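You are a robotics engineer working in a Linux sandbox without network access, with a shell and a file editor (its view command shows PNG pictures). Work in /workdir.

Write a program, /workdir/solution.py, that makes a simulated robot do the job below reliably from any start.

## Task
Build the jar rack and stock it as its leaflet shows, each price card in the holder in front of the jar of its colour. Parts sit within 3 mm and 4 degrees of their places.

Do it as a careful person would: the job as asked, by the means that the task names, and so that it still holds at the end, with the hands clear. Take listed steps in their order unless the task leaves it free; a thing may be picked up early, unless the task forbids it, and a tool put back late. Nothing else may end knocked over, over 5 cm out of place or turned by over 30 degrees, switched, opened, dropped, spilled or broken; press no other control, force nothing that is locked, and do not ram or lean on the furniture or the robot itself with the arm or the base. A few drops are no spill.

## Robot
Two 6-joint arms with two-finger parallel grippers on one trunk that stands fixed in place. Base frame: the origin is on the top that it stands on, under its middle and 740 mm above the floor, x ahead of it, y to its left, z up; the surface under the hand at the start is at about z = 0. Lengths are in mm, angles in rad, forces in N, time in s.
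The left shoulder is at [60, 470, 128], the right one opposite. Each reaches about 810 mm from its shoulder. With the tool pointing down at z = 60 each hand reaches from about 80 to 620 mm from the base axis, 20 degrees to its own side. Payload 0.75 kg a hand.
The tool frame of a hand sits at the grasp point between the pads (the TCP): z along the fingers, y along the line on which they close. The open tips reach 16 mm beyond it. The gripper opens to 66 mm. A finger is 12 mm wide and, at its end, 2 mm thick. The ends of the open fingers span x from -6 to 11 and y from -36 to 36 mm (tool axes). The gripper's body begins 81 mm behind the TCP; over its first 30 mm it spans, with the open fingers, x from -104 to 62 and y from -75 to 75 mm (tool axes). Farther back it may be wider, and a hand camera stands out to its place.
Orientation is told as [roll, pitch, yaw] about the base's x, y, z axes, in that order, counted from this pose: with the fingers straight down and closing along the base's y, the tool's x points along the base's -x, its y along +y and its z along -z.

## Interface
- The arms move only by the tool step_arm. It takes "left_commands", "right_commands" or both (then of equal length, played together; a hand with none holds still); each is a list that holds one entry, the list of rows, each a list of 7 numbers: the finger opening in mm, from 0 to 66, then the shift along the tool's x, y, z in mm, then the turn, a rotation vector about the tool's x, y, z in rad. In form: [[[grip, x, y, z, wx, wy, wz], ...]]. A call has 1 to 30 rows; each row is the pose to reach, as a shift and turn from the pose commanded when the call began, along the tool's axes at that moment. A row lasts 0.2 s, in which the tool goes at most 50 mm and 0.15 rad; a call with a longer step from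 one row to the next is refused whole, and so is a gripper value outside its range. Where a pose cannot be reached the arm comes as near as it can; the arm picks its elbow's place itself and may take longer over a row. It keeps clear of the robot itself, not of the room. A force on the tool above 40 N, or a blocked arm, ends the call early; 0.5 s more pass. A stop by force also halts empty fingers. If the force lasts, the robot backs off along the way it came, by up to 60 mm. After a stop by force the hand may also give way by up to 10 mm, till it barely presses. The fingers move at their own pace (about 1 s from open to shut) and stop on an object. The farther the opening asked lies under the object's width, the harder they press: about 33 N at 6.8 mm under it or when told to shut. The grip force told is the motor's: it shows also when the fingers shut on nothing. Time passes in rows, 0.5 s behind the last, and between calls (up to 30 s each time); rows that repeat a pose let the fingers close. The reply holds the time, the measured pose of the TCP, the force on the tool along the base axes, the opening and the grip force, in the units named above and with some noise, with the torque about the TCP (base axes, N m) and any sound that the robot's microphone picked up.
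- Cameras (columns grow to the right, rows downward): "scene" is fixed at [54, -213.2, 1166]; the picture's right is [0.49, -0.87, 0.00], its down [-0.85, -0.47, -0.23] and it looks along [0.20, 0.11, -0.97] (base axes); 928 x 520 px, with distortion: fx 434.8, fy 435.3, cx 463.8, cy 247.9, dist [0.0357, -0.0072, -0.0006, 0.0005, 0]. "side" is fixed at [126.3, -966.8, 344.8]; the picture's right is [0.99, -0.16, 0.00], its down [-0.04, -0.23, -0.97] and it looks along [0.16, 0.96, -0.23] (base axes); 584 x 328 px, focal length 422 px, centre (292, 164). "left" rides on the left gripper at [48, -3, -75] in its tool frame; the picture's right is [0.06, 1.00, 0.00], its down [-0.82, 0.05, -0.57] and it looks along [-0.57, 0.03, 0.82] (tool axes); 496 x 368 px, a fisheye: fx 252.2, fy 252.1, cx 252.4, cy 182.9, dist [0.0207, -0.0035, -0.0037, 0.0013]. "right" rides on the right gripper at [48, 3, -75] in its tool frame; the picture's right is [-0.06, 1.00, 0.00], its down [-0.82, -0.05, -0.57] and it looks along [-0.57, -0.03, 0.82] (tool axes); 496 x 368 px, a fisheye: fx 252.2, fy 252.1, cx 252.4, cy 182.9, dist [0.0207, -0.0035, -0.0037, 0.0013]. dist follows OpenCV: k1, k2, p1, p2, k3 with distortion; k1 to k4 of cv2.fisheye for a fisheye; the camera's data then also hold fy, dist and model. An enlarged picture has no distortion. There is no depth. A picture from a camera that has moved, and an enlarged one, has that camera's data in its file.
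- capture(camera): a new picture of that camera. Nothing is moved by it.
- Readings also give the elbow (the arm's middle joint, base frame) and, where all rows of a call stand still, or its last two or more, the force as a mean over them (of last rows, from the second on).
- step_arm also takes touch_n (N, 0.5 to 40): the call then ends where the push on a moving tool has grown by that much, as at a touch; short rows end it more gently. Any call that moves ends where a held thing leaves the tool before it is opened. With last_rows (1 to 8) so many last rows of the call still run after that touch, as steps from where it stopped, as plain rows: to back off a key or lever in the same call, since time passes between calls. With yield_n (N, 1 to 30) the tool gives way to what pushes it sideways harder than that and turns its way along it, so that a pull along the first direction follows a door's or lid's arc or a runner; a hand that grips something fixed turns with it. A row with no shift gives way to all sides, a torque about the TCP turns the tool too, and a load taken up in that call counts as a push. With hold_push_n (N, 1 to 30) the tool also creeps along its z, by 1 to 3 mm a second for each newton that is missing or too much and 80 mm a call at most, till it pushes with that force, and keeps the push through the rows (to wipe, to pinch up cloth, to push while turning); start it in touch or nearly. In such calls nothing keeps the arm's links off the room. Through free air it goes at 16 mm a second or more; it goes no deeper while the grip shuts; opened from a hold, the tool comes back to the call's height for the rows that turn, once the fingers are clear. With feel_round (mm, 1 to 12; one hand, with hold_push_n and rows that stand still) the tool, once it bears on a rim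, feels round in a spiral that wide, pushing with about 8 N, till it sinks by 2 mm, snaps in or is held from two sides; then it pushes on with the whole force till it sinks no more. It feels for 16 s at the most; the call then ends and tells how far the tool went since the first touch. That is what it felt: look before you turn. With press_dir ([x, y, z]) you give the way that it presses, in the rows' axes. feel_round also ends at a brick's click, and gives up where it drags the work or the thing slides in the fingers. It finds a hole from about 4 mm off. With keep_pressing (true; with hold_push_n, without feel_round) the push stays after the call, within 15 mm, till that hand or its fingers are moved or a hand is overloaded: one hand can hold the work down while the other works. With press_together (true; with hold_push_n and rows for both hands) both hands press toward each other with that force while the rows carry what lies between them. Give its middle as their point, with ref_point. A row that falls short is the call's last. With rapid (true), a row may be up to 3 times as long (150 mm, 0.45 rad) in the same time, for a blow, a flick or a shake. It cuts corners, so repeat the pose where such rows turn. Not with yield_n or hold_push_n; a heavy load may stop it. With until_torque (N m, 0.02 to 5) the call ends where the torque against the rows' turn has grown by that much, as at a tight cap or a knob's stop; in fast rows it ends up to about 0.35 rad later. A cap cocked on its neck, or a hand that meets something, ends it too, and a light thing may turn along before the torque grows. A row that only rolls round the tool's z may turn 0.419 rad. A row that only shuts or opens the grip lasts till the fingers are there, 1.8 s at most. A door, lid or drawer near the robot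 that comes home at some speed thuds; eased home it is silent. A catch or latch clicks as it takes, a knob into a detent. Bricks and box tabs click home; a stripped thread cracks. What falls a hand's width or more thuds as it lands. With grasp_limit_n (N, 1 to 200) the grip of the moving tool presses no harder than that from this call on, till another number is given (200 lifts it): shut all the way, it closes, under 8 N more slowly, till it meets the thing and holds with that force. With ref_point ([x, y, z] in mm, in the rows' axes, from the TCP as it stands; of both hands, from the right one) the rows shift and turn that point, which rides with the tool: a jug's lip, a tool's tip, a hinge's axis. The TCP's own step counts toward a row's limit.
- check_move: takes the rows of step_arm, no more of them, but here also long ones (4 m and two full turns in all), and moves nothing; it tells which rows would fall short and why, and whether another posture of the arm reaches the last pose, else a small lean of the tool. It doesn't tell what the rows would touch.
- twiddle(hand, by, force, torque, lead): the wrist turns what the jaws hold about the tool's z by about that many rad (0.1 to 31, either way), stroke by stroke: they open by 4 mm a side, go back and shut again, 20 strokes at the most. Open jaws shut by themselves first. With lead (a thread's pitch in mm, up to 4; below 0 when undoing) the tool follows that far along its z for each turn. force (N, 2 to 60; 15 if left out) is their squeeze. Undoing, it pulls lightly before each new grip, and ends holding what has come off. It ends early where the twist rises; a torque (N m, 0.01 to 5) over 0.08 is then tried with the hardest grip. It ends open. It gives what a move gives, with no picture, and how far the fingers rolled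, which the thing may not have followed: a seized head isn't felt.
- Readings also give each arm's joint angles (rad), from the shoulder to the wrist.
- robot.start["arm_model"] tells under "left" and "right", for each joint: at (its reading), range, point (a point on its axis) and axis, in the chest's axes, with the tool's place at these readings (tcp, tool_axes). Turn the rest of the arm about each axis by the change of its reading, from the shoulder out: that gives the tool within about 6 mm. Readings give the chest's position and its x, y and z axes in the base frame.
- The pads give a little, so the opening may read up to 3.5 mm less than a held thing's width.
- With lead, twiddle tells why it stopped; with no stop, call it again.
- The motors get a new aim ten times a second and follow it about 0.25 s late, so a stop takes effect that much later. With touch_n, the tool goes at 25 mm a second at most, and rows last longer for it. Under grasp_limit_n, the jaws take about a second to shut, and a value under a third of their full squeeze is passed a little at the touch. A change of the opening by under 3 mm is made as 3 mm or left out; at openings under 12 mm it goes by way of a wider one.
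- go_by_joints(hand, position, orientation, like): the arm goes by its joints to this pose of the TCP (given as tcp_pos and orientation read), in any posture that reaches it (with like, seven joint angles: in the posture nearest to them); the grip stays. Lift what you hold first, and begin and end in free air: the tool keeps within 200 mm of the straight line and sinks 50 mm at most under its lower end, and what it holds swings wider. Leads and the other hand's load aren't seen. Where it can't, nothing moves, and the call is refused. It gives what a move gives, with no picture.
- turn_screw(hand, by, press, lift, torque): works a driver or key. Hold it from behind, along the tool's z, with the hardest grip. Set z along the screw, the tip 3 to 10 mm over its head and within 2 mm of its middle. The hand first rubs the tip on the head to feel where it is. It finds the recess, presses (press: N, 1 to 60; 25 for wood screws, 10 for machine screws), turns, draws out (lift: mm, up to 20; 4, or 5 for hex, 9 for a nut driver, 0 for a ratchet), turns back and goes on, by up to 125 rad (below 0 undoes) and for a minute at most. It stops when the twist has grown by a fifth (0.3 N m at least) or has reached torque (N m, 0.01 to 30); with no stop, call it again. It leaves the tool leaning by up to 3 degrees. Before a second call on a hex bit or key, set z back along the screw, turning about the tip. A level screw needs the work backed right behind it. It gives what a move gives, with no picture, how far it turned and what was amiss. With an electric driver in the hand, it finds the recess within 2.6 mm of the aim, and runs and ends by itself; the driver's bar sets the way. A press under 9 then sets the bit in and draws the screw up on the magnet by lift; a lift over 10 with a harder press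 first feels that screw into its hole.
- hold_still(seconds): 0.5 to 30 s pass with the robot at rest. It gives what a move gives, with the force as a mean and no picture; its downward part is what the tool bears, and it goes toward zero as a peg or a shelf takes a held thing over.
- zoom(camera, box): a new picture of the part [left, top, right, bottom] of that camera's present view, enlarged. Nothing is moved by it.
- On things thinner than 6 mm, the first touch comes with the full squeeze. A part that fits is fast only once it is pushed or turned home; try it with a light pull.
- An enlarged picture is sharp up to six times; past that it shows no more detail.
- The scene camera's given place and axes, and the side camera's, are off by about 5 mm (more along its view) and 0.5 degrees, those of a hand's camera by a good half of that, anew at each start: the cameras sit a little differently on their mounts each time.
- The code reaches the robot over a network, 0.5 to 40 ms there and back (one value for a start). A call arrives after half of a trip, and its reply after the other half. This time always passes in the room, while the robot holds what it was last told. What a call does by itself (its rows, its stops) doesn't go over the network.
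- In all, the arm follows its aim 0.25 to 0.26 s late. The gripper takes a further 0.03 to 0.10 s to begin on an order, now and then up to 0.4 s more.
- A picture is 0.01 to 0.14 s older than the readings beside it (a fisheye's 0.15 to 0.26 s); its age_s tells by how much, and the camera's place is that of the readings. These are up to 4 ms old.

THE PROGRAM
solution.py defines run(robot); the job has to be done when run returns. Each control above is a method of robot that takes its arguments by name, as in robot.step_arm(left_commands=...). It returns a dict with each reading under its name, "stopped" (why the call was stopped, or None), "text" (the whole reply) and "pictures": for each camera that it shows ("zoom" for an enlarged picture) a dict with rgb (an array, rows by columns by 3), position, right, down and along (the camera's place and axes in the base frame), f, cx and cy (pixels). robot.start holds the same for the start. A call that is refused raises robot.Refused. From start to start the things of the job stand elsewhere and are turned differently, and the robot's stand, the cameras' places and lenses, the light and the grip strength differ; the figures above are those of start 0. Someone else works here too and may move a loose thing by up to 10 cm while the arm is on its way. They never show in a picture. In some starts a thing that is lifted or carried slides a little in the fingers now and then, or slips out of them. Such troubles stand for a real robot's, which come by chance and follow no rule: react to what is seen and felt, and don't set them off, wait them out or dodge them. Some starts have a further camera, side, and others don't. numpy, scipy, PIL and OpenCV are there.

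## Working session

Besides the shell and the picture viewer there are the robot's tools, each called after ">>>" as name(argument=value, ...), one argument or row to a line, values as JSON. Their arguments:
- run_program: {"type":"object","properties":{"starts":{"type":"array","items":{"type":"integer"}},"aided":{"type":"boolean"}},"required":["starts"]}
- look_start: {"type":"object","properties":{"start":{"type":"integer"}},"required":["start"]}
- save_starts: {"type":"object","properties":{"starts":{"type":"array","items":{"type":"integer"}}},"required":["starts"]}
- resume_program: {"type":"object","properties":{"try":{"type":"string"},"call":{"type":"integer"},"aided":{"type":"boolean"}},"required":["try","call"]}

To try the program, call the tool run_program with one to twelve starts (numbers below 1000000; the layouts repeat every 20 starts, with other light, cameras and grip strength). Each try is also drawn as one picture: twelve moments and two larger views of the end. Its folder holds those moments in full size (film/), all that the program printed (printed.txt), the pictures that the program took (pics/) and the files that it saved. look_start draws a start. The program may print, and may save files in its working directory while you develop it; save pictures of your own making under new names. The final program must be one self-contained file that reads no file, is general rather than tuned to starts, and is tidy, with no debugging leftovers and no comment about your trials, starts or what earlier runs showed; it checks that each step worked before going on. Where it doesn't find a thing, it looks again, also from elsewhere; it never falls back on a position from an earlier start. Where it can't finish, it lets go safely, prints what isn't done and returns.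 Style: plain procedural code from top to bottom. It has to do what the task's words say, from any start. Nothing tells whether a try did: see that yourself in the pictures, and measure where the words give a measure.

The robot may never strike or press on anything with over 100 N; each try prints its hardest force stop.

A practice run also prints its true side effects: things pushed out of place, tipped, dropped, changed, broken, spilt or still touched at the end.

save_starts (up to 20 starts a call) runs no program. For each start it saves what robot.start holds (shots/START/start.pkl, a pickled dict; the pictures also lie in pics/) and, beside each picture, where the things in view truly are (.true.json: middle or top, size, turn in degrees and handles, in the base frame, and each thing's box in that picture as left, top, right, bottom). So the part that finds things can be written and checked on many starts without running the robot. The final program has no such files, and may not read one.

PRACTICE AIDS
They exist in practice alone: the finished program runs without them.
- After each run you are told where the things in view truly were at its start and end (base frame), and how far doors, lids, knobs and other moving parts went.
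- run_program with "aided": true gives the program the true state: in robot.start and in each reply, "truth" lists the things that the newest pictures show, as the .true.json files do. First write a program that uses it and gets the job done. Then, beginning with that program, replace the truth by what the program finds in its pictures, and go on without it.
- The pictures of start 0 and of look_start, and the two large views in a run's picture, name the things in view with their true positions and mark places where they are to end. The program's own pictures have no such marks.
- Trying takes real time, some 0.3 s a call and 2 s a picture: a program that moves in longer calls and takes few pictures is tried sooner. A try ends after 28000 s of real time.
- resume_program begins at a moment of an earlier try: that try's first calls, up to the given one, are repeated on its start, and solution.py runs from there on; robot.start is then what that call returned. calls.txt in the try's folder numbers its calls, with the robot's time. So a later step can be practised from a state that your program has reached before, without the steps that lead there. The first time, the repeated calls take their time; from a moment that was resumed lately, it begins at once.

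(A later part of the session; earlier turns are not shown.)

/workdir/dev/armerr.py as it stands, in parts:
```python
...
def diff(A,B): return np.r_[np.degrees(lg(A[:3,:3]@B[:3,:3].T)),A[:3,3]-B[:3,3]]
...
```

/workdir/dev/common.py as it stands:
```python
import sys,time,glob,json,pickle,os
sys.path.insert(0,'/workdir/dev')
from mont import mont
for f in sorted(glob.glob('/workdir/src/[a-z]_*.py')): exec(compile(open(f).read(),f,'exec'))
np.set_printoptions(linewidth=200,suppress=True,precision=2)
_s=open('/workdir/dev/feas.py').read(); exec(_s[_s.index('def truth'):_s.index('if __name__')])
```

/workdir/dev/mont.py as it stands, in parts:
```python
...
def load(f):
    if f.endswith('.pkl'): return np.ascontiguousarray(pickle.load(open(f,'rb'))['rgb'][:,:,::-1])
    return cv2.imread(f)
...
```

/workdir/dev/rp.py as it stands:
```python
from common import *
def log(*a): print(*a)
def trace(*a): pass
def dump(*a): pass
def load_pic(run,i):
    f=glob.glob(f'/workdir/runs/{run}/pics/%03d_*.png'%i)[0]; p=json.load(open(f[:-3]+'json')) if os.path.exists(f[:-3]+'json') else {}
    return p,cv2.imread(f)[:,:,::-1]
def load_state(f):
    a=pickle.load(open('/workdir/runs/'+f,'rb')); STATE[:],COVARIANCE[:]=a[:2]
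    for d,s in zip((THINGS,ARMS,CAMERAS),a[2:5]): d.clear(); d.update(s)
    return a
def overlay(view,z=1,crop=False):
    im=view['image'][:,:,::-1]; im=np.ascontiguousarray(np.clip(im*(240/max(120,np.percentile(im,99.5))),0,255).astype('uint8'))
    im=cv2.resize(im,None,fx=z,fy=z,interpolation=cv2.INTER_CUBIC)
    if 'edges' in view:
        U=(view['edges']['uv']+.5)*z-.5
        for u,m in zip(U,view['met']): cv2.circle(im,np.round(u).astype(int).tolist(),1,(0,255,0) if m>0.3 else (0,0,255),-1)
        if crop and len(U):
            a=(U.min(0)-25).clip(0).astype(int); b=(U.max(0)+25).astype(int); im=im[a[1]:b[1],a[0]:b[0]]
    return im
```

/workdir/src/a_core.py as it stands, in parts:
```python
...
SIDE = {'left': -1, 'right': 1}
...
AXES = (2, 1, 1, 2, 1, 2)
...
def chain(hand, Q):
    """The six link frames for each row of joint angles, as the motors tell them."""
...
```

>>> run_program(
  starts=[2,21,43],
)

```text
start 2: the program crashed; ended at 118 s after 118 calls; force stops 0; side effects: none; picture: runs/010_start2/film.png
truly, at the start (base frame, mm): jar rack base middle [245.0, -20.0, 15.0], turned 157.0 degrees; stepped side panel middle [526.0, 247.0, 104.0], turned -97.0 degrees; stepped side panel middle [517.0, 178.0, 104.0], turned -97.0 degrees; jar shelf middle [326.0, 360.0, 9.0], turned 83.0 degrees; jar shelf middle [581.0, 339.0, 9.0], turned -3.0 degrees; rack sign middle [472.0, -17.0, 36.0], turned -80.0 degrees; red sweet jar middle [320.0, -335.0, 30.0], turned -95.0 degrees; red price card middle [419.0, -382.0, 25.0], turned -100.0 degrees; yellow sweet jar middle [198.0, -248.0, 30.0], turned -125.0 degrees; yellow price card middle [461.0, -389.0, 25.0], turned -100.0 degrees; green sweet jar middle [307.0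, -202.0, 30.0], turned -110.0 degrees; green price card middle [442.0, -248.0, 25.0], turned -100.0 degrees; purple sweet jar middle [235.0, -433.0, 30.0], turned -71.0 degrees; purple price card middle [473.0, -322.0, 25.0], turned -100.0 degrees; pink sweet jar middle [312.0, -416.0, 30.0], turned -145.0 degrees; pink price card middle [430.0, -315.0, 25.0], turned -100.0 degrees
truly, at the end (base frame, mm): jar rack base middle [245.0, -20.0, 15.0], turned 157.0 degrees; stepped side panel middle [526.0, 247.0, 104.0], turned -97.0 degrees; stepped side panel middle [517.0, 178.0, 104.0], turned -97.0 degrees; jar shelf middle [326.0, 360.0, 9.0], turned 83.0 degrees; jar shelf middle [581.0, 339.0, 9.0], turned -3.0 degrees; rack sign middle [472.0, -17.0, 36.0], turned -80.0 degrees; red sweet jar middle [320.0, -335.0, 30.0], turned -95.0 degrees; red price card middle [419.0, -382.0, 25.0], turned -100.0 degrees; yellow sweet jar middle [198.0, -248.0, 30.0], turned -125.0 degrees; yellow price card middle [461.0, -389.0, 25.0], turned -100.0 degrees; green sweet jar middle [307.0, -202.0, 30.0], turned -110.0 degrees; green price card middle [442.0, -248.0, 25.0], turned -100.0 degrees; purple sweet jar middle [235.0, -433.0, 30.0], turned -71.0 degrees; purple price card middle [473.0, -322.0, 25.0], turned -100.0 degrees; pink sweet jar middle [312.0, -416.0, 30.0], turned -145.0 degrees; pink price card middle [430.0, -315.0, 25.0], turned -100.0 degrees
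Traceback (most recent call last):
  File "solution.py", line 1051, in run
    TAG[0]=-1; travel(robot,hand,T); q=solve(hand,T)[0][0]; go_by_joints(robot,hand,q); TAG[0]=k
               ~~~~~~^^^^^^^^^^^^^^
  File "solution.py", line 1005, in travel
    raise Setback('no free way for the %s hand' % hand)
<run_path>.Setback: no free way for the left hand

start 21: the program crashed; ended at 119 s after 118 calls; force stops 0; side effects: none; picture: runs/010_start21/film.png
truly, at the start (base frame, mm): jar rack base middle [257.0, -76.0, 15.0], turned -174.0 degrees; stepped side panel middle [542.0, 226.0, 104.0], turned -120.0 degrees; stepped side panel middle [506.0, 165.0, 104.0], turned -120.0 degrees; jar shelf middle [133.0, 295.0, 9.0], turned 162.0 degrees; jar shelf middle [346.0, 224.0, 9.0], turned -95.0 degrees; rack sign middle [489.0, -82.0, 36.0], turned -103.0 degrees; red sweet jar middle [338.0, -371.0, 30.0], turned -147.0 degrees; red price card middle [462.0, -433.0, 25.0], turned -83.0 degrees; yellow sweet jar middle [152.0, -269.0, 30.0], turned -115.0 degrees; yellow price card middle [504.0, -428.0, 25.0], turned -83.0 degrees; green sweet jar middle [242.0, -255.0, 30.0], turned -108.0 degrees; green price card middle [446.0, -298.0, 25.0], turned -83.0 degrees; purple sweet jar middle [198.0, -459.0, 30.0], turned -178.0 degrees; purple price card middle [496.0, -360.0, 25.0], turned -83.0 degrees; pink sweet jar middle [326.0, -481.0, 30.0], turned -121.0 degrees; pink price card middle [454.0, -365.0, 25.0], turned -83.0 degrees
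truly, at the end (base frame, mm): jar rack base middle [257.0, -76.0, 15.0], turned -174.0 degrees; stepped side panel middle [542.0, 226.0, 104.0], turned -120.0 degrees; stepped side panel middle [506.0, 165.0, 104.0], turned -120.0 degrees; jar shelf middle [133.0, 295.0, 9.0], turned 162.0 degrees; jar shelf middle [346.0, 224.0, 9.0], turned -95.0 degrees; rack sign middle [489.0, -82.0, 36.0], turned -103.0 degrees; red sweet jar middle [338.0, -371.0, 30.0], turned -147.0 degrees; red price card middle [462.0, -433.0, 25.0], turned -83.0 degrees; yellow sweet jar middle [152.0, -269.0, 30.0], turned -115.0 degrees; yellow price card middle [504.0, -428.0, 25.0], turned -83.0 degrees; green sweet jar middle [242.0, -255.0, 30.0], turned -108.0 degrees; green price card middle [446.0, -298.0, 25.0], turned -83.0 degrees; purple sweet jar middle [198.0, -459.0, 30.0], turned -178.0 degrees; purple price card middle [496.0, -360.0, 25.0], turned -83.0 degrees; pink sweet jar middle [326.0, -481.0, 30.0], turned -121.0 degrees; pink price card middle [454.0, -365.0, 25.0], turned -83.0 degrees
Traceback (most recent call last):
  File "solution.py", line 1051, in run
    TAG[0]=-1; travel(robot,hand,T); q=solve(hand,T)[0][0]; go_by_joints(robot,hand,q); TAG[0]=k
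               ~~~~~~^^^^^^^^^^^^^^
  File "solution.py", line 1005, in travel
    raise Setback('no free way for the %s hand' % hand)
<run_path>.Setback: no free way for the left hand

start 43: the program crashed; ended at 0 s after 1 calls; force stops 0; side effects: none; picture: runs/010_start43/film.png
truly, at the start (base frame, mm): jar rack base middle [238.0, -156.0, 15.0], turned -170.0 degrees; stepped side panel middle [558.0, 171.0, 104.0], turned -81.0 degrees; stepped side panel middle [569.0, 102.0, 104.0], turned -81.0 degrees; jar shelf middle [126.0, 232.0, 9.0], turned 61.0 degrees; jar shelf middle [401.0, 187.0, 9.0], turned -91.0 degrees; rack sign middle [482.0, -116.0, 36.0], turned -96.0 degrees; red sweet jar middle [309.0, -404.0, 30.0], turned -89.0 degrees; red price card middle [404.0, -488.0, 25.0], turned -90.0 degrees; yellow sweet jar middle [176.0, -347.0, 30.0], turned -92.0 degrees; yellow price card middle [447.0, -488.0, 25.0], turned -90.0 degrees; green sweet jar middle [320.0, -334.0, 30.0], turned 94.0 degrees; green price card middle [403.0, -352.0, 25.0], turned -90.0 degrees; purple sweet jar middle [262.0, -528.0, 30.0], turned 34.0 degrees; purple price card middle [446.0, -420.0, 25.0], turned -90.0 degrees; pink sweet jar middle [342.0, -507.0, 30.0], turned -75.0 degrees; pink price card middle [403.0, -420.0, 25.0], turned -90.0 degrees
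truly, at the end (base frame, mm): jar rack base middle [238.0, -156.0, 15.0], turned -170.0 degrees; stepped side panel middle [558.0, 171.0, 104.0], turned -81.0 degrees; stepped side panel middle [569.0, 102.0, 104.0], turned -81.0 degrees; jar shelf middle [126.0, 232.0, 9.0], turned 61.0 degrees; jar shelf middle [401.0, 187.0, 9.0], turned -91.0 degrees; rack sign middle [482.0, -116.0, 36.0], turned -96.0 degrees; red sweet jar middle [309.0, -404.0, 30.0], turned -89.0 degrees; red price card middle [404.0, -488.0, 25.0], turned -90.0 degrees; yellow sweet jar middle [176.0, -347.0, 30.0], turned -92.0 degrees; yellow price card middle [447.0, -488.0, 25.0], turned -90.0 degrees; green sweet jar middle [320.0, -334.0, 30.0], turned 94.0 degrees; green price card middle [403.0, -352.0, 25.0], turned -90.0 degrees; purple sweet jar middle [262.0, -528.0, 30.0], turned 34.0 degrees; purple price card middle [446.0, -420.0, 25.0], turned -90.0 degrees; pink sweet jar middle [342.0, -507.0, 30.0], turned -75.0 degrees; pink price card middle [403.0, -420.0, 25.0], turned -90.0 degrees
Traceback (most recent call last):
  File "solution.py", line 1046, in run
    begin(robot.start); rise(robot)
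                        ~~~~^^^^^^^
  File "solution.py", line 1037, in rise
    push(robot, hand, UP * max(0, 340 - T[2, 3]) + inward * max(0, 1 - 430 / norm(inward)), step=25)
    ~~~~^^^^^^^^^^^^^^^^^^^^^^^^^^^^^^^^^^^^^^^^^^^^^^^^^^^^^^^^^^^^^^^^^^^^^^^^^^^^^^^^^^^^^^^^^^^^
  File "solution.py", line 967, in push
    return send(robot, hand, np.array([pose(C[:3, 3] + t * np.array(shift), turn(t * np.array(turned)) @ C[:3, :3])
  File "solution.py", line 954, in send
    reply = note(robot.step_arm(**{hand + '_commands': [rows + rows[-1:]]}, **options))
                 ~~~~~~~~~~~~~~^^^^^^^^^^^^^^^^^^^^^^^^^^^^^^^^^^^^^^^^^^^^^^^^^^^^^^^
Refused: 66.1 is not a number from 0 to 66
```

```bash
cd /workdir/dev; cat > jid.py <<'E'
from rp import *
for run in sorted(glob.glob('/workdir/runs/010_*')):
    L=pickle.load(open(run+'/log.pkl','rb'))
    for h in SIDE:
        for k in range(4):
            R=[l for l in L if l[0]==h and l[5]==k]; C,Q,W=(np.array([l[i] for l in R]) for i in(1,2,3))
            tau=[]
            for q,w in zip(Q,W):
                F=chain(h,q)[0]; p=F[5,:3,3]
                tau.append([(F[i,:3,a]*(SIDE[h] if a==2 else 1))@(w[:3]+np.cross((p-F[i,:3,3])/1000,w[3:])) for i,a in enumerate(AXES)])
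            tau=np.array(tau); e=(C-Q)*1000; dq=np.diff(Q,axis=0)*1000
            up=[np.median(e[1:,j][dq[:,j]>2.5]) for j in range(6)]; dn=[np.median(e[1:,j][dq[:,j]<-2.5]) for j in range(6)]
            up,dn=np.array(up),np.array(dn)
            sd=[np.sqrt(np.mean(np.r_[e[1:,j][dq[:,j]>2.5]-up[j],e[1:,j][dq[:,j]<-2.5]-dn[j]]**2)) for j in range(6)]
            fit=np.array([np.polyfit(e[:,j],tau[:,j],1) for j in range(6)])
            print(run[-3:],h[0],k,'mid',((up+dn)/2).round(0),'d',((up-dn)/2).round(0),'sd',np.round(sd,0),'k',(fit[:,0]*1000).round(0),'zero',(-fit[:,1]/fit[:,0]).round(0))
E
python3 jid.py | sed 's/\. / /g; s/\.\]/]/g; s/  */ /g'
```

```text
Traceback (most recent call last):
  File "/workdir/dev/jid.py", line 3, in <module>
    L=pickle.load(open(run+'/log.pkl','rb'))
                  ~~~~^^^^^^^^^^^^^^^^^^^^^
FileNotFoundError: [Errno 2] No such file or directory: '/workdir/runs/010_start2/log.pkl'
```

```bash
cd /workdir; ls; wc -l src/*.py dev/*.py; cat src/a_core.py
```

```text
dev
pics
runs
shots
solution.py
src
start0
   345 src/a_core.py
   308 src/b_see.py
   258 src/c_plan.py
   129 src/d_move.py
   205 src/e_look.py
   214 src/f_job.py
    75 src/z_dev.py
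    33 dev/armerr.py
    36 dev/armerr2.py
    58 dev/ba.py
    70 dev/ba2.py
    66 dev/base0.py
    89 dev/base1.py
     6 dev/build.py
     6 dev/common.py
    15 dev/ed.py
    35 dev/feas.py
    16 dev/jid.py
    18 dev/lay.py
    18 dev/mont.py
    18 dev/rect.py
    10 dev/rect2.py
    20 dev/rp.py
     6 dev/t1.py
    12 dev/tdet.py
   164 dev/vis0.py
  2230 total
"""Builds the sweet jar rack and stocks it, in the order of its leaflet.

One Kalman filter holds the places of the parts, of the cameras and the arms' errors. It is fed
by fitting the parts' edges to pictures. Moves are planned against the same model of the table.
Lengths are in mm, angles in rad. A part's origin is the middle of its foot; its front is -y.
"""
import itertools

import cv2
import numpy as np
from scipy.spatial.distance import cdist
from scipy.spatial.transform import Rotation

SIDE = {'left': -1, 'right': 1}
OTHER = {'left': 'right', 'right': 'left'}
UP = np.array([0., 0., 1.])
DEG = np.pi / 180
RANDOM = np.random.default_rng(0)


class Setback(Exception):
    """A step did not work; the parts are looked for again and the step is tried anew."""


# ---------------------------------------------------------------- geometry

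def turn(vector):
    return cv2.Rodrigues(np.array(vector, float))[0]


def turn_of(R):
    return Rotation.from_matrix(R[..., :3, :3]).as_rotvec()


def pose(p=(0, 0, 0), R=np.eye(3)):
    T = np.eye(4)
    T[:3, :3], T[:3, 3] = R, p
    return T


def flat(x, y, z=0, yaw=0):
    return pose((x, y, z), turn(UP * yaw))


def shifted(T, shift):
    T = T.copy()
    T[..., :3, 3] += shift
    return T


def nudge(d, pivot=np.zeros(3)):
    """The pose change of a turn d[:3] about the pivot and a shift d[3:]."""
    R = turn(d[:3])
    return pose(pivot - R @ pivot + d[3:], R)


def apply(T, points):
    return points @ np.swapaxes(T[..., :3, :3], -1, -2) + T[..., None, :3, 3]


def twist(R, p):
    """Maps a small turn and shift at p, along the axes R, to a turn and shift at the origin."""
    return np.block([[R, np.zeros((3, 3))], [np.cross(p, R.T).T, R]])


def spin(axis, angles, offset=(0, 0, 0)):
    T = np.tile(pose(offset), (len(angles), 1, 1))
    i, j = (axis + 1) % 3, (axis + 2) % 3
    T[:, i, i] = T[:, j, j] = np.cos(angles)
    T[:, j, i], T[:, i, j] = np.sin(angles), -np.sin(angles)
    return T


inv, norm = np.linalg.inv, np.linalg.norm


# ---------------------------------------------------------------- the parts

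COLOURS = {'orange': (225, 105, 25), 'teal': (30, 95, 100), 'wood': (186, 160, 124),
           'red': (205, 45, 50), 'yellow': (240, 205, 40), 'green': (45, 165, 80),
           'blue': (45, 105, 215), 'purple': (115, 60, 180), 'pink': (240, 140, 195)}
GREYS = {'white': 3, 'table': 2, 'dark': 1, 'glass': 0}
MATERIALS = list(COLOURS) + list(GREYS)
UPPER_ROW, LOWER_ROW = ('purple', 'pink', 'blue'), ('red', 'yellow', 'green')
SOCKET_X, BASE_TOP, SHELF_TOP, PITCH, RING_Y, HOLDER_Y = 122.1, 14.1, 7.2, 72, 5.1, -24.6
STEPS = {LOWER_ROW: (-43.6, 33.8), UPPER_ROW: (20.4, 87.8)}


def prism(outline, axis, low, high, material):
    """A convex piece: its planes, and its edges with the normals of the faces that meet there."""
    A, B = (np.insert(np.array(outline, float), axis, level, 1) for level in sorted((low, high)))
    A1, B1, n, along = np.roll(A, -1, 0), np.roll(B, -1, 0), len(A), np.eye(3)[axis]
    sides = np.cross(A1 - A, along)
    sides *= (np.sign((sides * (A - A.mean(0))).sum(1)) / norm(sides, axis=1))[:, None]
    normals = np.vstack([sides, -along, along])
    return dict(normal=normals, offset=(normals * np.vstack([A, A[0], B[0]])).sum(1),
                start=np.vstack([A, B, A]), end=np.vstack([A1, B1, B]), face1=np.vstack([sides] * 3),
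                face2=np.vstack([[-along] * n, [along] * n, np.roll(sides, 1, 0)]),
                low=A.min(0)[None], high=B.max(0)[None], material=[MATERIALS.index(material)])


def box(x0, x1, y0, y1, z0, z1, material):
    return prism([(x0, y0), (x1, y0), (x1, y1), (x0, y1)], 2, z0, z1, material)


def disc(x, y, radius, z0, z1, material):
    a = np.arange(24) * np.pi / 12
    return prism(np.c_[x + radius * np.cos(a), y + radius * np.sin(a)], 2, z0, z1, material)


def socket(x, y, half_x, half_y, wall, funnel, z0, z1, material):
    return [prism([(c + s * h, z0), (c + s * (h + wall), z0), (c + s * (h + wall), z1),
                   (c + s * (h + funnel), z1), (c + s * h, z1 - 1.5 * funnel)],
                  axis, c2 - h2 - wall, c2 + h2 + wall, material)
            for s in (-1, 1) for axis, c, h, c2, h2 in ((1, x, half_x, y, half_y), (0, y, half_y, x, half_x))]


def tab(y0, y1, z0, z1, bevel):
    outline = [(y0, z0), (y1, z0), (y1, z1 - bevel), (y1 - bevel, z1), (y0 + bevel, z1), (y0, z1 - bevel)]
    return prism(outline, 0, -4, 4, 'orange')


def shape(pieces):
    """Joins convex pieces, and sets sample points along their edges every 1.5 mm."""
    S = {key: np.concatenate([p[key] for p in pieces]) for key in pieces[0]}
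    planes = np.array([len(p['offset']) for p in pieces])
    length = norm(S['end'] - S['start'], axis=1)
    counts = np.maximum(1, (length / 1.5).astype(int))
    edge = np.repeat(np.arange(len(counts)), counts)
    part = np.concatenate([(np.arange(c) + 0.5) / c for c in counts])
    span = (S['end'] - S['start'])[edge]
    S.update(first=np.cumsum(planes) - planes, piece=np.repeat(np.arange(len(pieces)), planes),
             point=S['start'][edge] + span * part[:, None], tangent=span / length[edge, None],
             face1=S['face1'][edge], face2=S['face2'][edge], inset=np.minimum(part, 1 - part) * length[edge],
             paint=np.repeat(S['material'], 3 * (planes - 2))[edge], rank=np.arange(len(edge)) * 0.618034 % 1,
             edge=edge, bounds=np.array([S['low'].min(0), S['high'].max(0)]))
    hull, gaps = [], norm(S['point'], axis=1) + 100
    while gaps.max() > 13:
        hull.append(S['point'][gaps.argmax()])
        gaps = np.minimum(gaps, norm(S['point'] - hull[-1], axis=1))
    S['hull'] = np.array(hull)
    return S


def make_shapes():
    base = [box(-145, 145, -85.4, 85.4, 0, BASE_TOP, 'dark'), box(-110, 110, -82.6, -76, BASE_TOP, 17, 'orange')]
    panel = [box(-4, 4, -75, 75, 0, 33.8, 'orange'), box(-4, 4, -11.4, 75, 33.8, 87.8, 'orange'),
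             box(-4, 4, 52.8, 75, 87.8, 164.8, 'orange'), tab(52.8, 61.2, 164.8, 187, 2.5), tab(66.5, 75, 164.8, 187, 2.5)]
    panel += [tab(y - 12, y + 12, z, z + 14, 3) for y, z in STEPS.values()]
    shelf = [box(-117.2, 117.2, -29, 29, 0, SHELF_TOP, 'white')]
    sign = [box(-140, 140, -1.9, 1.9, 9.6, 55, 'teal'), box(-117.3, 117.3, -1.9, 1.9, 0, 9.6, 'teal')]
    panel_stand = [box(-59.8, 59.8, -82.7, 82.7, 0, 10, 'wood')]
    for s in (-1, 1):
        base += socket(s * SOCKET_X, 0, 4.1, 75.1, 4.3, 1.6, BASE_TOP, 30, 'dark')
        shelf += [box(s * 126.8, s * 140, -29, 29, 0, SHELF_TOP, 'white')]
        shelf += [box(s * 117.2, s * 126.8, t * 12.8, t * 29, 0, SHELF_TOP, 'white') for t in (-1, 1)]
        sign += [box(s * 126.7, s * 140, -1.9, 1.9, 0, 9.6, 'teal')]
        panel_stand += socket(s * 35, 0, 4.5, 75.5, 3.8, 1.5, 10, 26.2, 'wood')
    card_stand = [box(-102.7, 102.7, -33.7, 33.7, 0, 8, 'wood')]
    for s in (-1, 0, 1):
        shelf += [disc(s * PITCH, RING_Y, 24.1, SHELF_TOP, 13.5, 'white')]
        shelf += socket(s * PITCH, HOLDER_Y, 25.5, 1.2, 3.1, 0.9, SHELF_TOP, 17.5, 'white')
        card_stand += [box(s * 68 - 29, s * 68 + 29, y - 4.5, y + 4.5, 8, 17.6, 'wood') for y in (-21, 21)]
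    pieces = {'base': base, 'panel': panel, 'shelf': shelf, 'sign': sign, 'panel stand': panel_stand,
              'sign stand': [box(-70, 70, -21.9, 21.9, 0, 8, 'wood'), box(-60, 60, -13.3, 13.3, 8, 22.5, 'wood')],
              'card stand': card_stand}
    for colour in UPPER_ROW + LOWER_ROW:
        pieces[colour + ' jar'] = [disc(0, 0, 20.3, 47.4, 60, colour), disc(0, 0, 20, 0, 47.4, 'glass')]
        pieces[colour + ' card'] = [box(-24.9, 24.9, -0.8, 0.8, 0, 34, colour)]
    shapes = {name: shape(p) for name, p in pieces.items()}
    for name in ('panel', 'shelf'):
        shapes[name + ' 1'] = shapes[name + ' 2'] = shapes.pop(name)
    return shapes


SHAPES = make_shapes()


def kind(name):
    return name if 'stand' in name else next(k for k in ('base', 'panel', 'shelf', 'sign', 'card', 'jar') if k in name)


def make_seats():
    """The leaflet's steps in order: each a list of (parts that may go there, pose on the base)."""
    shelves = {row: flat(0, y, BASE_TOP + z) for row, (y, z) in STEPS.items()}

    def stock(row, what, y):
        return [((colour + ' ' + what,), shelves[row] @ flat((i - 1) * PITCH, y, SHELF_TOP))
                for i, colour in enumerate(row)]

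    return [[(('panel 1', 'panel 2'), flat(s * SOCKET_X, 0, BASE_TOP)) for s in (-1, 1)],
            [(('shelf 1', 'shelf 2'), shelves[LOWER_ROW])], [(('shelf 1', 'shelf 2'), shelves[UPPER_ROW])],
            [(('sign',), flat(0, 63.85, BASE_TOP + 155.2))],
            stock(UPPER_ROW, 'card', HOLDER_Y) + stock(LOWER_ROW, 'card', HOLDER_Y),
            stock(UPPER_ROW, 'jar', RING_Y), stock(LOWER_ROW, 'jar', RING_Y)]


SEATS = make_seats()

# Per kind of part: its width in the fingers, the opening for taking it, how deep it sits in its
# seat, where it is brought first (seen from the seat), and how far it is lifted when taken.
WIDTH = {'panel': 8, 'shelf': 58, 'sign': 4, 'card': 1.6, 'jar': 40.6}
OPENING = {'panel': 26, 'shelf': 66, 'sign': 24, 'card': 17, 'jar': 58}
DEPTH = {'panel': 16, 'shelf': 14, 'sign': 31.7, 'card': 10.3, 'jar': 6.3}
ENTRY = {'panel': (0, 0, 50), 'shelf': (0, -20, 50), 'sign': (0, 0, 62), 'card': (0, 0, 42), 'jar': (0, 0, 62)}
LIFT = {'panel': 55, 'shelf': 55, 'sign': 50, 'card': 55, 'jar': 80}


# ---------------------------------------------------------------- the filter's state

ARM_ERRORS = {'foot': [0.015] * 3 + [3] * 3, 'joints': [0.015, 0.02, 0.025, 0.05, 0.05, 0.05],
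              'tool': [0.004] * 3 + [0.6] * 3, 'play': [0.004] * 3 + [0.8] * 3, 'camera': [0.008] * 3 + [3] * 3}
BLOCKS = ['scene'] + [hand + ' ' + error for hand in SIDE for error in ARM_ERRORS] + list(SHAPES)
AT = {name: slice(6 * i, 6 * i + 6) for i, name in enumerate(BLOCKS)}
STATE = np.zeros(6 * len(BLOCKS))
COVARIANCE = np.eye(len(STATE))
THINGS = {}  # name -> its parent (None, a hand or a thing), its pose there, and the pivot of its errors
ARMS = {}  # hand -> its readings, its last command and its camera's data


def reset(block, sigma):
    at = AT[block]
    STATE[at] = COVARIANCE[at] = COVARIANCE[:, at] = 0
    COVARIANCE[at, at] = np.diag(np.square(sigma))


def loosen(block, sigma):
    COVARIANCE[AT[block], AT[block]] += np.diag(np.square(sigma))


def put(name, parent, local, sigma):
    THINGS[name] = dict(parent=parent, local=local, pivot=np.zeros(3) if parent in SIDE else local[:3, 3])
    reset(name, sigma)


def held_by(hand):
    return next((name for name, thing in THINGS.items() if thing['parent'] == hand), None)


def locate(name):
    """The pose of a thing or a hand, and how it moves with the filter's state."""
    J = np.zeros((6, len(STATE)))
    if name is None:
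        return np.eye(4), J
    if name in SIDE:
        arm = ARMS[name]
        frames = links(name, arm['q'])[0]
        T = frames[5] @ inv(chain(name, arm['q'])[0, 5]) @ arm['read']
        J[:, AT[name + ' foot']] = twist(np.eye(3), shoulder(name))
        J[:, AT[name + ' tool']] = J[:, AT[name + ' play']] = twist(T[:3, :3], T[:3, 3])
        for i, (F, axis) in enumerate(zip(frames, AXES)):
            J[:, AT[name + ' joints'].start + i] = twist(F[:3, :3], F[:3, 3])[:, axis] * (SIDE[name] if axis == 2 else 1)
        return T, J
    thing = THINGS[name]
    T, J = locate(thing['parent'])
    J[:, AT[name]] = twist(T[:3, :3], apply(T, thing['pivot'][None])[0])
    return T @ nudge(STATE[AT[name]], thing['pivot']) @ thing['local'], J


def where(name):
    if name in THINGS:
        thing = THINGS[name]
        return where(thing['parent']) @ nudge(STATE[AT[name]], thing['pivot']) @ thing['local']
    return locate(name)[0]


# ---------------------------------------------------------------- the arms

AXES = (2, 1, 1, 2, 1, 2)
UPPER_ARM, ELBOW_BEND, FOREARM, WRIST = 305.94, 0.1974, 300., 199.8
LOW = np.array([-2.2, -1.7, 0.4, -2.9, 0.25, -2.9])
HIGH = np.array([2.2, 1.19, 2.95, 2.9, 2.1, 2.9])
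HAND_DOWN = np.diag([-1., 1., -1.])


def shoulder(hand):
    return np.array([60., -470. * SIDE[hand], 128.])


def chain(hand, Q):
    """The six link frames for each row of joint angles, as the motors tell them."""
    elbow = UPPER_ARM * np.array([np.sin(ELBOW_BEND), 0, np.cos(ELBOW_BEND)])
    frames = [np.eye(4)]
    for q, axis, offset in zip(np.atleast_2d(Q).T, AXES, (shoulder(hand), 0, elbow, UP * FOREARM, 0, UP * WRIST)):
        frames.append(frames[-1] @ spin(axis, q * (SIDE[hand] if axis == 2 else 1), offset))
    return np.stack(frames[1:], 1)


def arm_errors(hand):
    foot, joints, tool, play = (STATE[AT[hand + ' ' + error]] for error in ('foot', 'joints', 'tool', 'play'))
    return nudge(foot, shoulder(hand)), joints, nudge(tool + play)


def links(hand, Q):
    """The link frames as they truly lie."""
    foot, joints, tool = arm_errors(hand)
    frames = foot @ chain(hand, Q + joints)
    frames[:, 5] = frames[:, 5] @ tool
    return frames


def solve(hand, poses):
    """Joint readings that bring the hand truly to each pose, and whether they are within reach."""
    foot, joints, tool = arm_errors(hand)
    T = inv(foot) @ np.reshape(poses, (-1, 4, 4)) @ inv(tool)
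    w = T[:, :3, 3] - T[:, :3, 2] * WRIST - shoulder(hand)
    heading = np.arctan2(w[:, 1], w[:, 0])
    bend = np.arccos(np.clip(((w * w).sum(1) - UPPER_ARM ** 2 - FOREARM ** 2) / (2 * UPPER_ARM * FOREARM), -1, 1))
    lift = np.arctan2(norm(w[:, :2], axis=1), w[:, 2]) - np.arctan2(np.sin(bend), UPPER_ARM / FOREARM + np.cos(bend))
    M = np.swapaxes(spin(2, heading) @ spin(1, lift + bend), 1, 2) @ T
    s = SIDE[hand]
    Q = np.c_[s * heading, lift - ELBOW_BEND, bend + ELBOW_BEND, s * np.arctan2(M[:, 1, 2], M[:, 0, 2]),
              np.arccos(M[:, 2, 2].clip(-1, 1)), s * np.arctan2(M[:, 2, 1], -M[:, 2, 0])] - joints
    return Q, ((Q > LOW) & (Q < HIGH)).all(1) & (bend > 0.2)


def balls(xs, ys, zs, radius):
    return [(x, y, z, radius) for x in xs for y in ys for z in zs]


FINGER = np.array(balls((-3, 2, 7), [1.2], [14], 2) + balls((-4, 1, 6), [2], [7], 3) + balls((-5, 0, 6), [4], [-1], 4.5)
                  + balls((-7, 6), [7], [-11], 7) + balls((-9, 6), [10], [-22], 10) + balls((-11, 7), [13], [-35], 12)
                  + balls((-15, 0, 14), [14], (-50, -66), 13))
PALM = np.array(balls((-18, 15), np.arange(-70, 71, 10), [-86], 5) + balls((-8, 6), np.arange(-60, 61, 20), [-97], 15)
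                + balls((32, 47), (-6, 6), [-90], 16) + balls([-9], [0], [-120], 32)
                + balls((-52, -72, -92), [0], [-118], 26) + balls([0], [0], (-160, -200), 42))
UPPER_BALLS = np.array(balls([0], [0], (70, 140, 210), 48) + balls([15], [0], [290], 62))
FOREARM_BALLS = np.array(balls([0], [0], [0], 55) + balls([0], [0], np.arange(60, 271, 35), 36))


def hand_balls(gap):
    finger = FINGER + [0, gap / 2, 0, 0]
    return np.vstack([finger, finger * [1, -1, 1, 1], PALM])


def arm_balls(frames, gap, load=np.zeros((0, 3))):
    """Middles and radii of the balls that stand for an arm: upper arm, forearm, hand, load."""
    groups = ((1, UPPER_BALLS), (2, FOREARM_BALLS), (5, hand_balls(gap)), (5, np.c_[load, np.zeros(len(load))]))
    return (np.concatenate([apply(frames[:, link], b[:, :3]) for link, b in groups], 1),
            np.concatenate([b[:, 3] for _, b in groups]))


def present_balls(hand):
    middles, radii = arm_balls(links(hand, ARMS[hand]['q']), ARMS[hand]['gap'])
    return middles[0], radii
```

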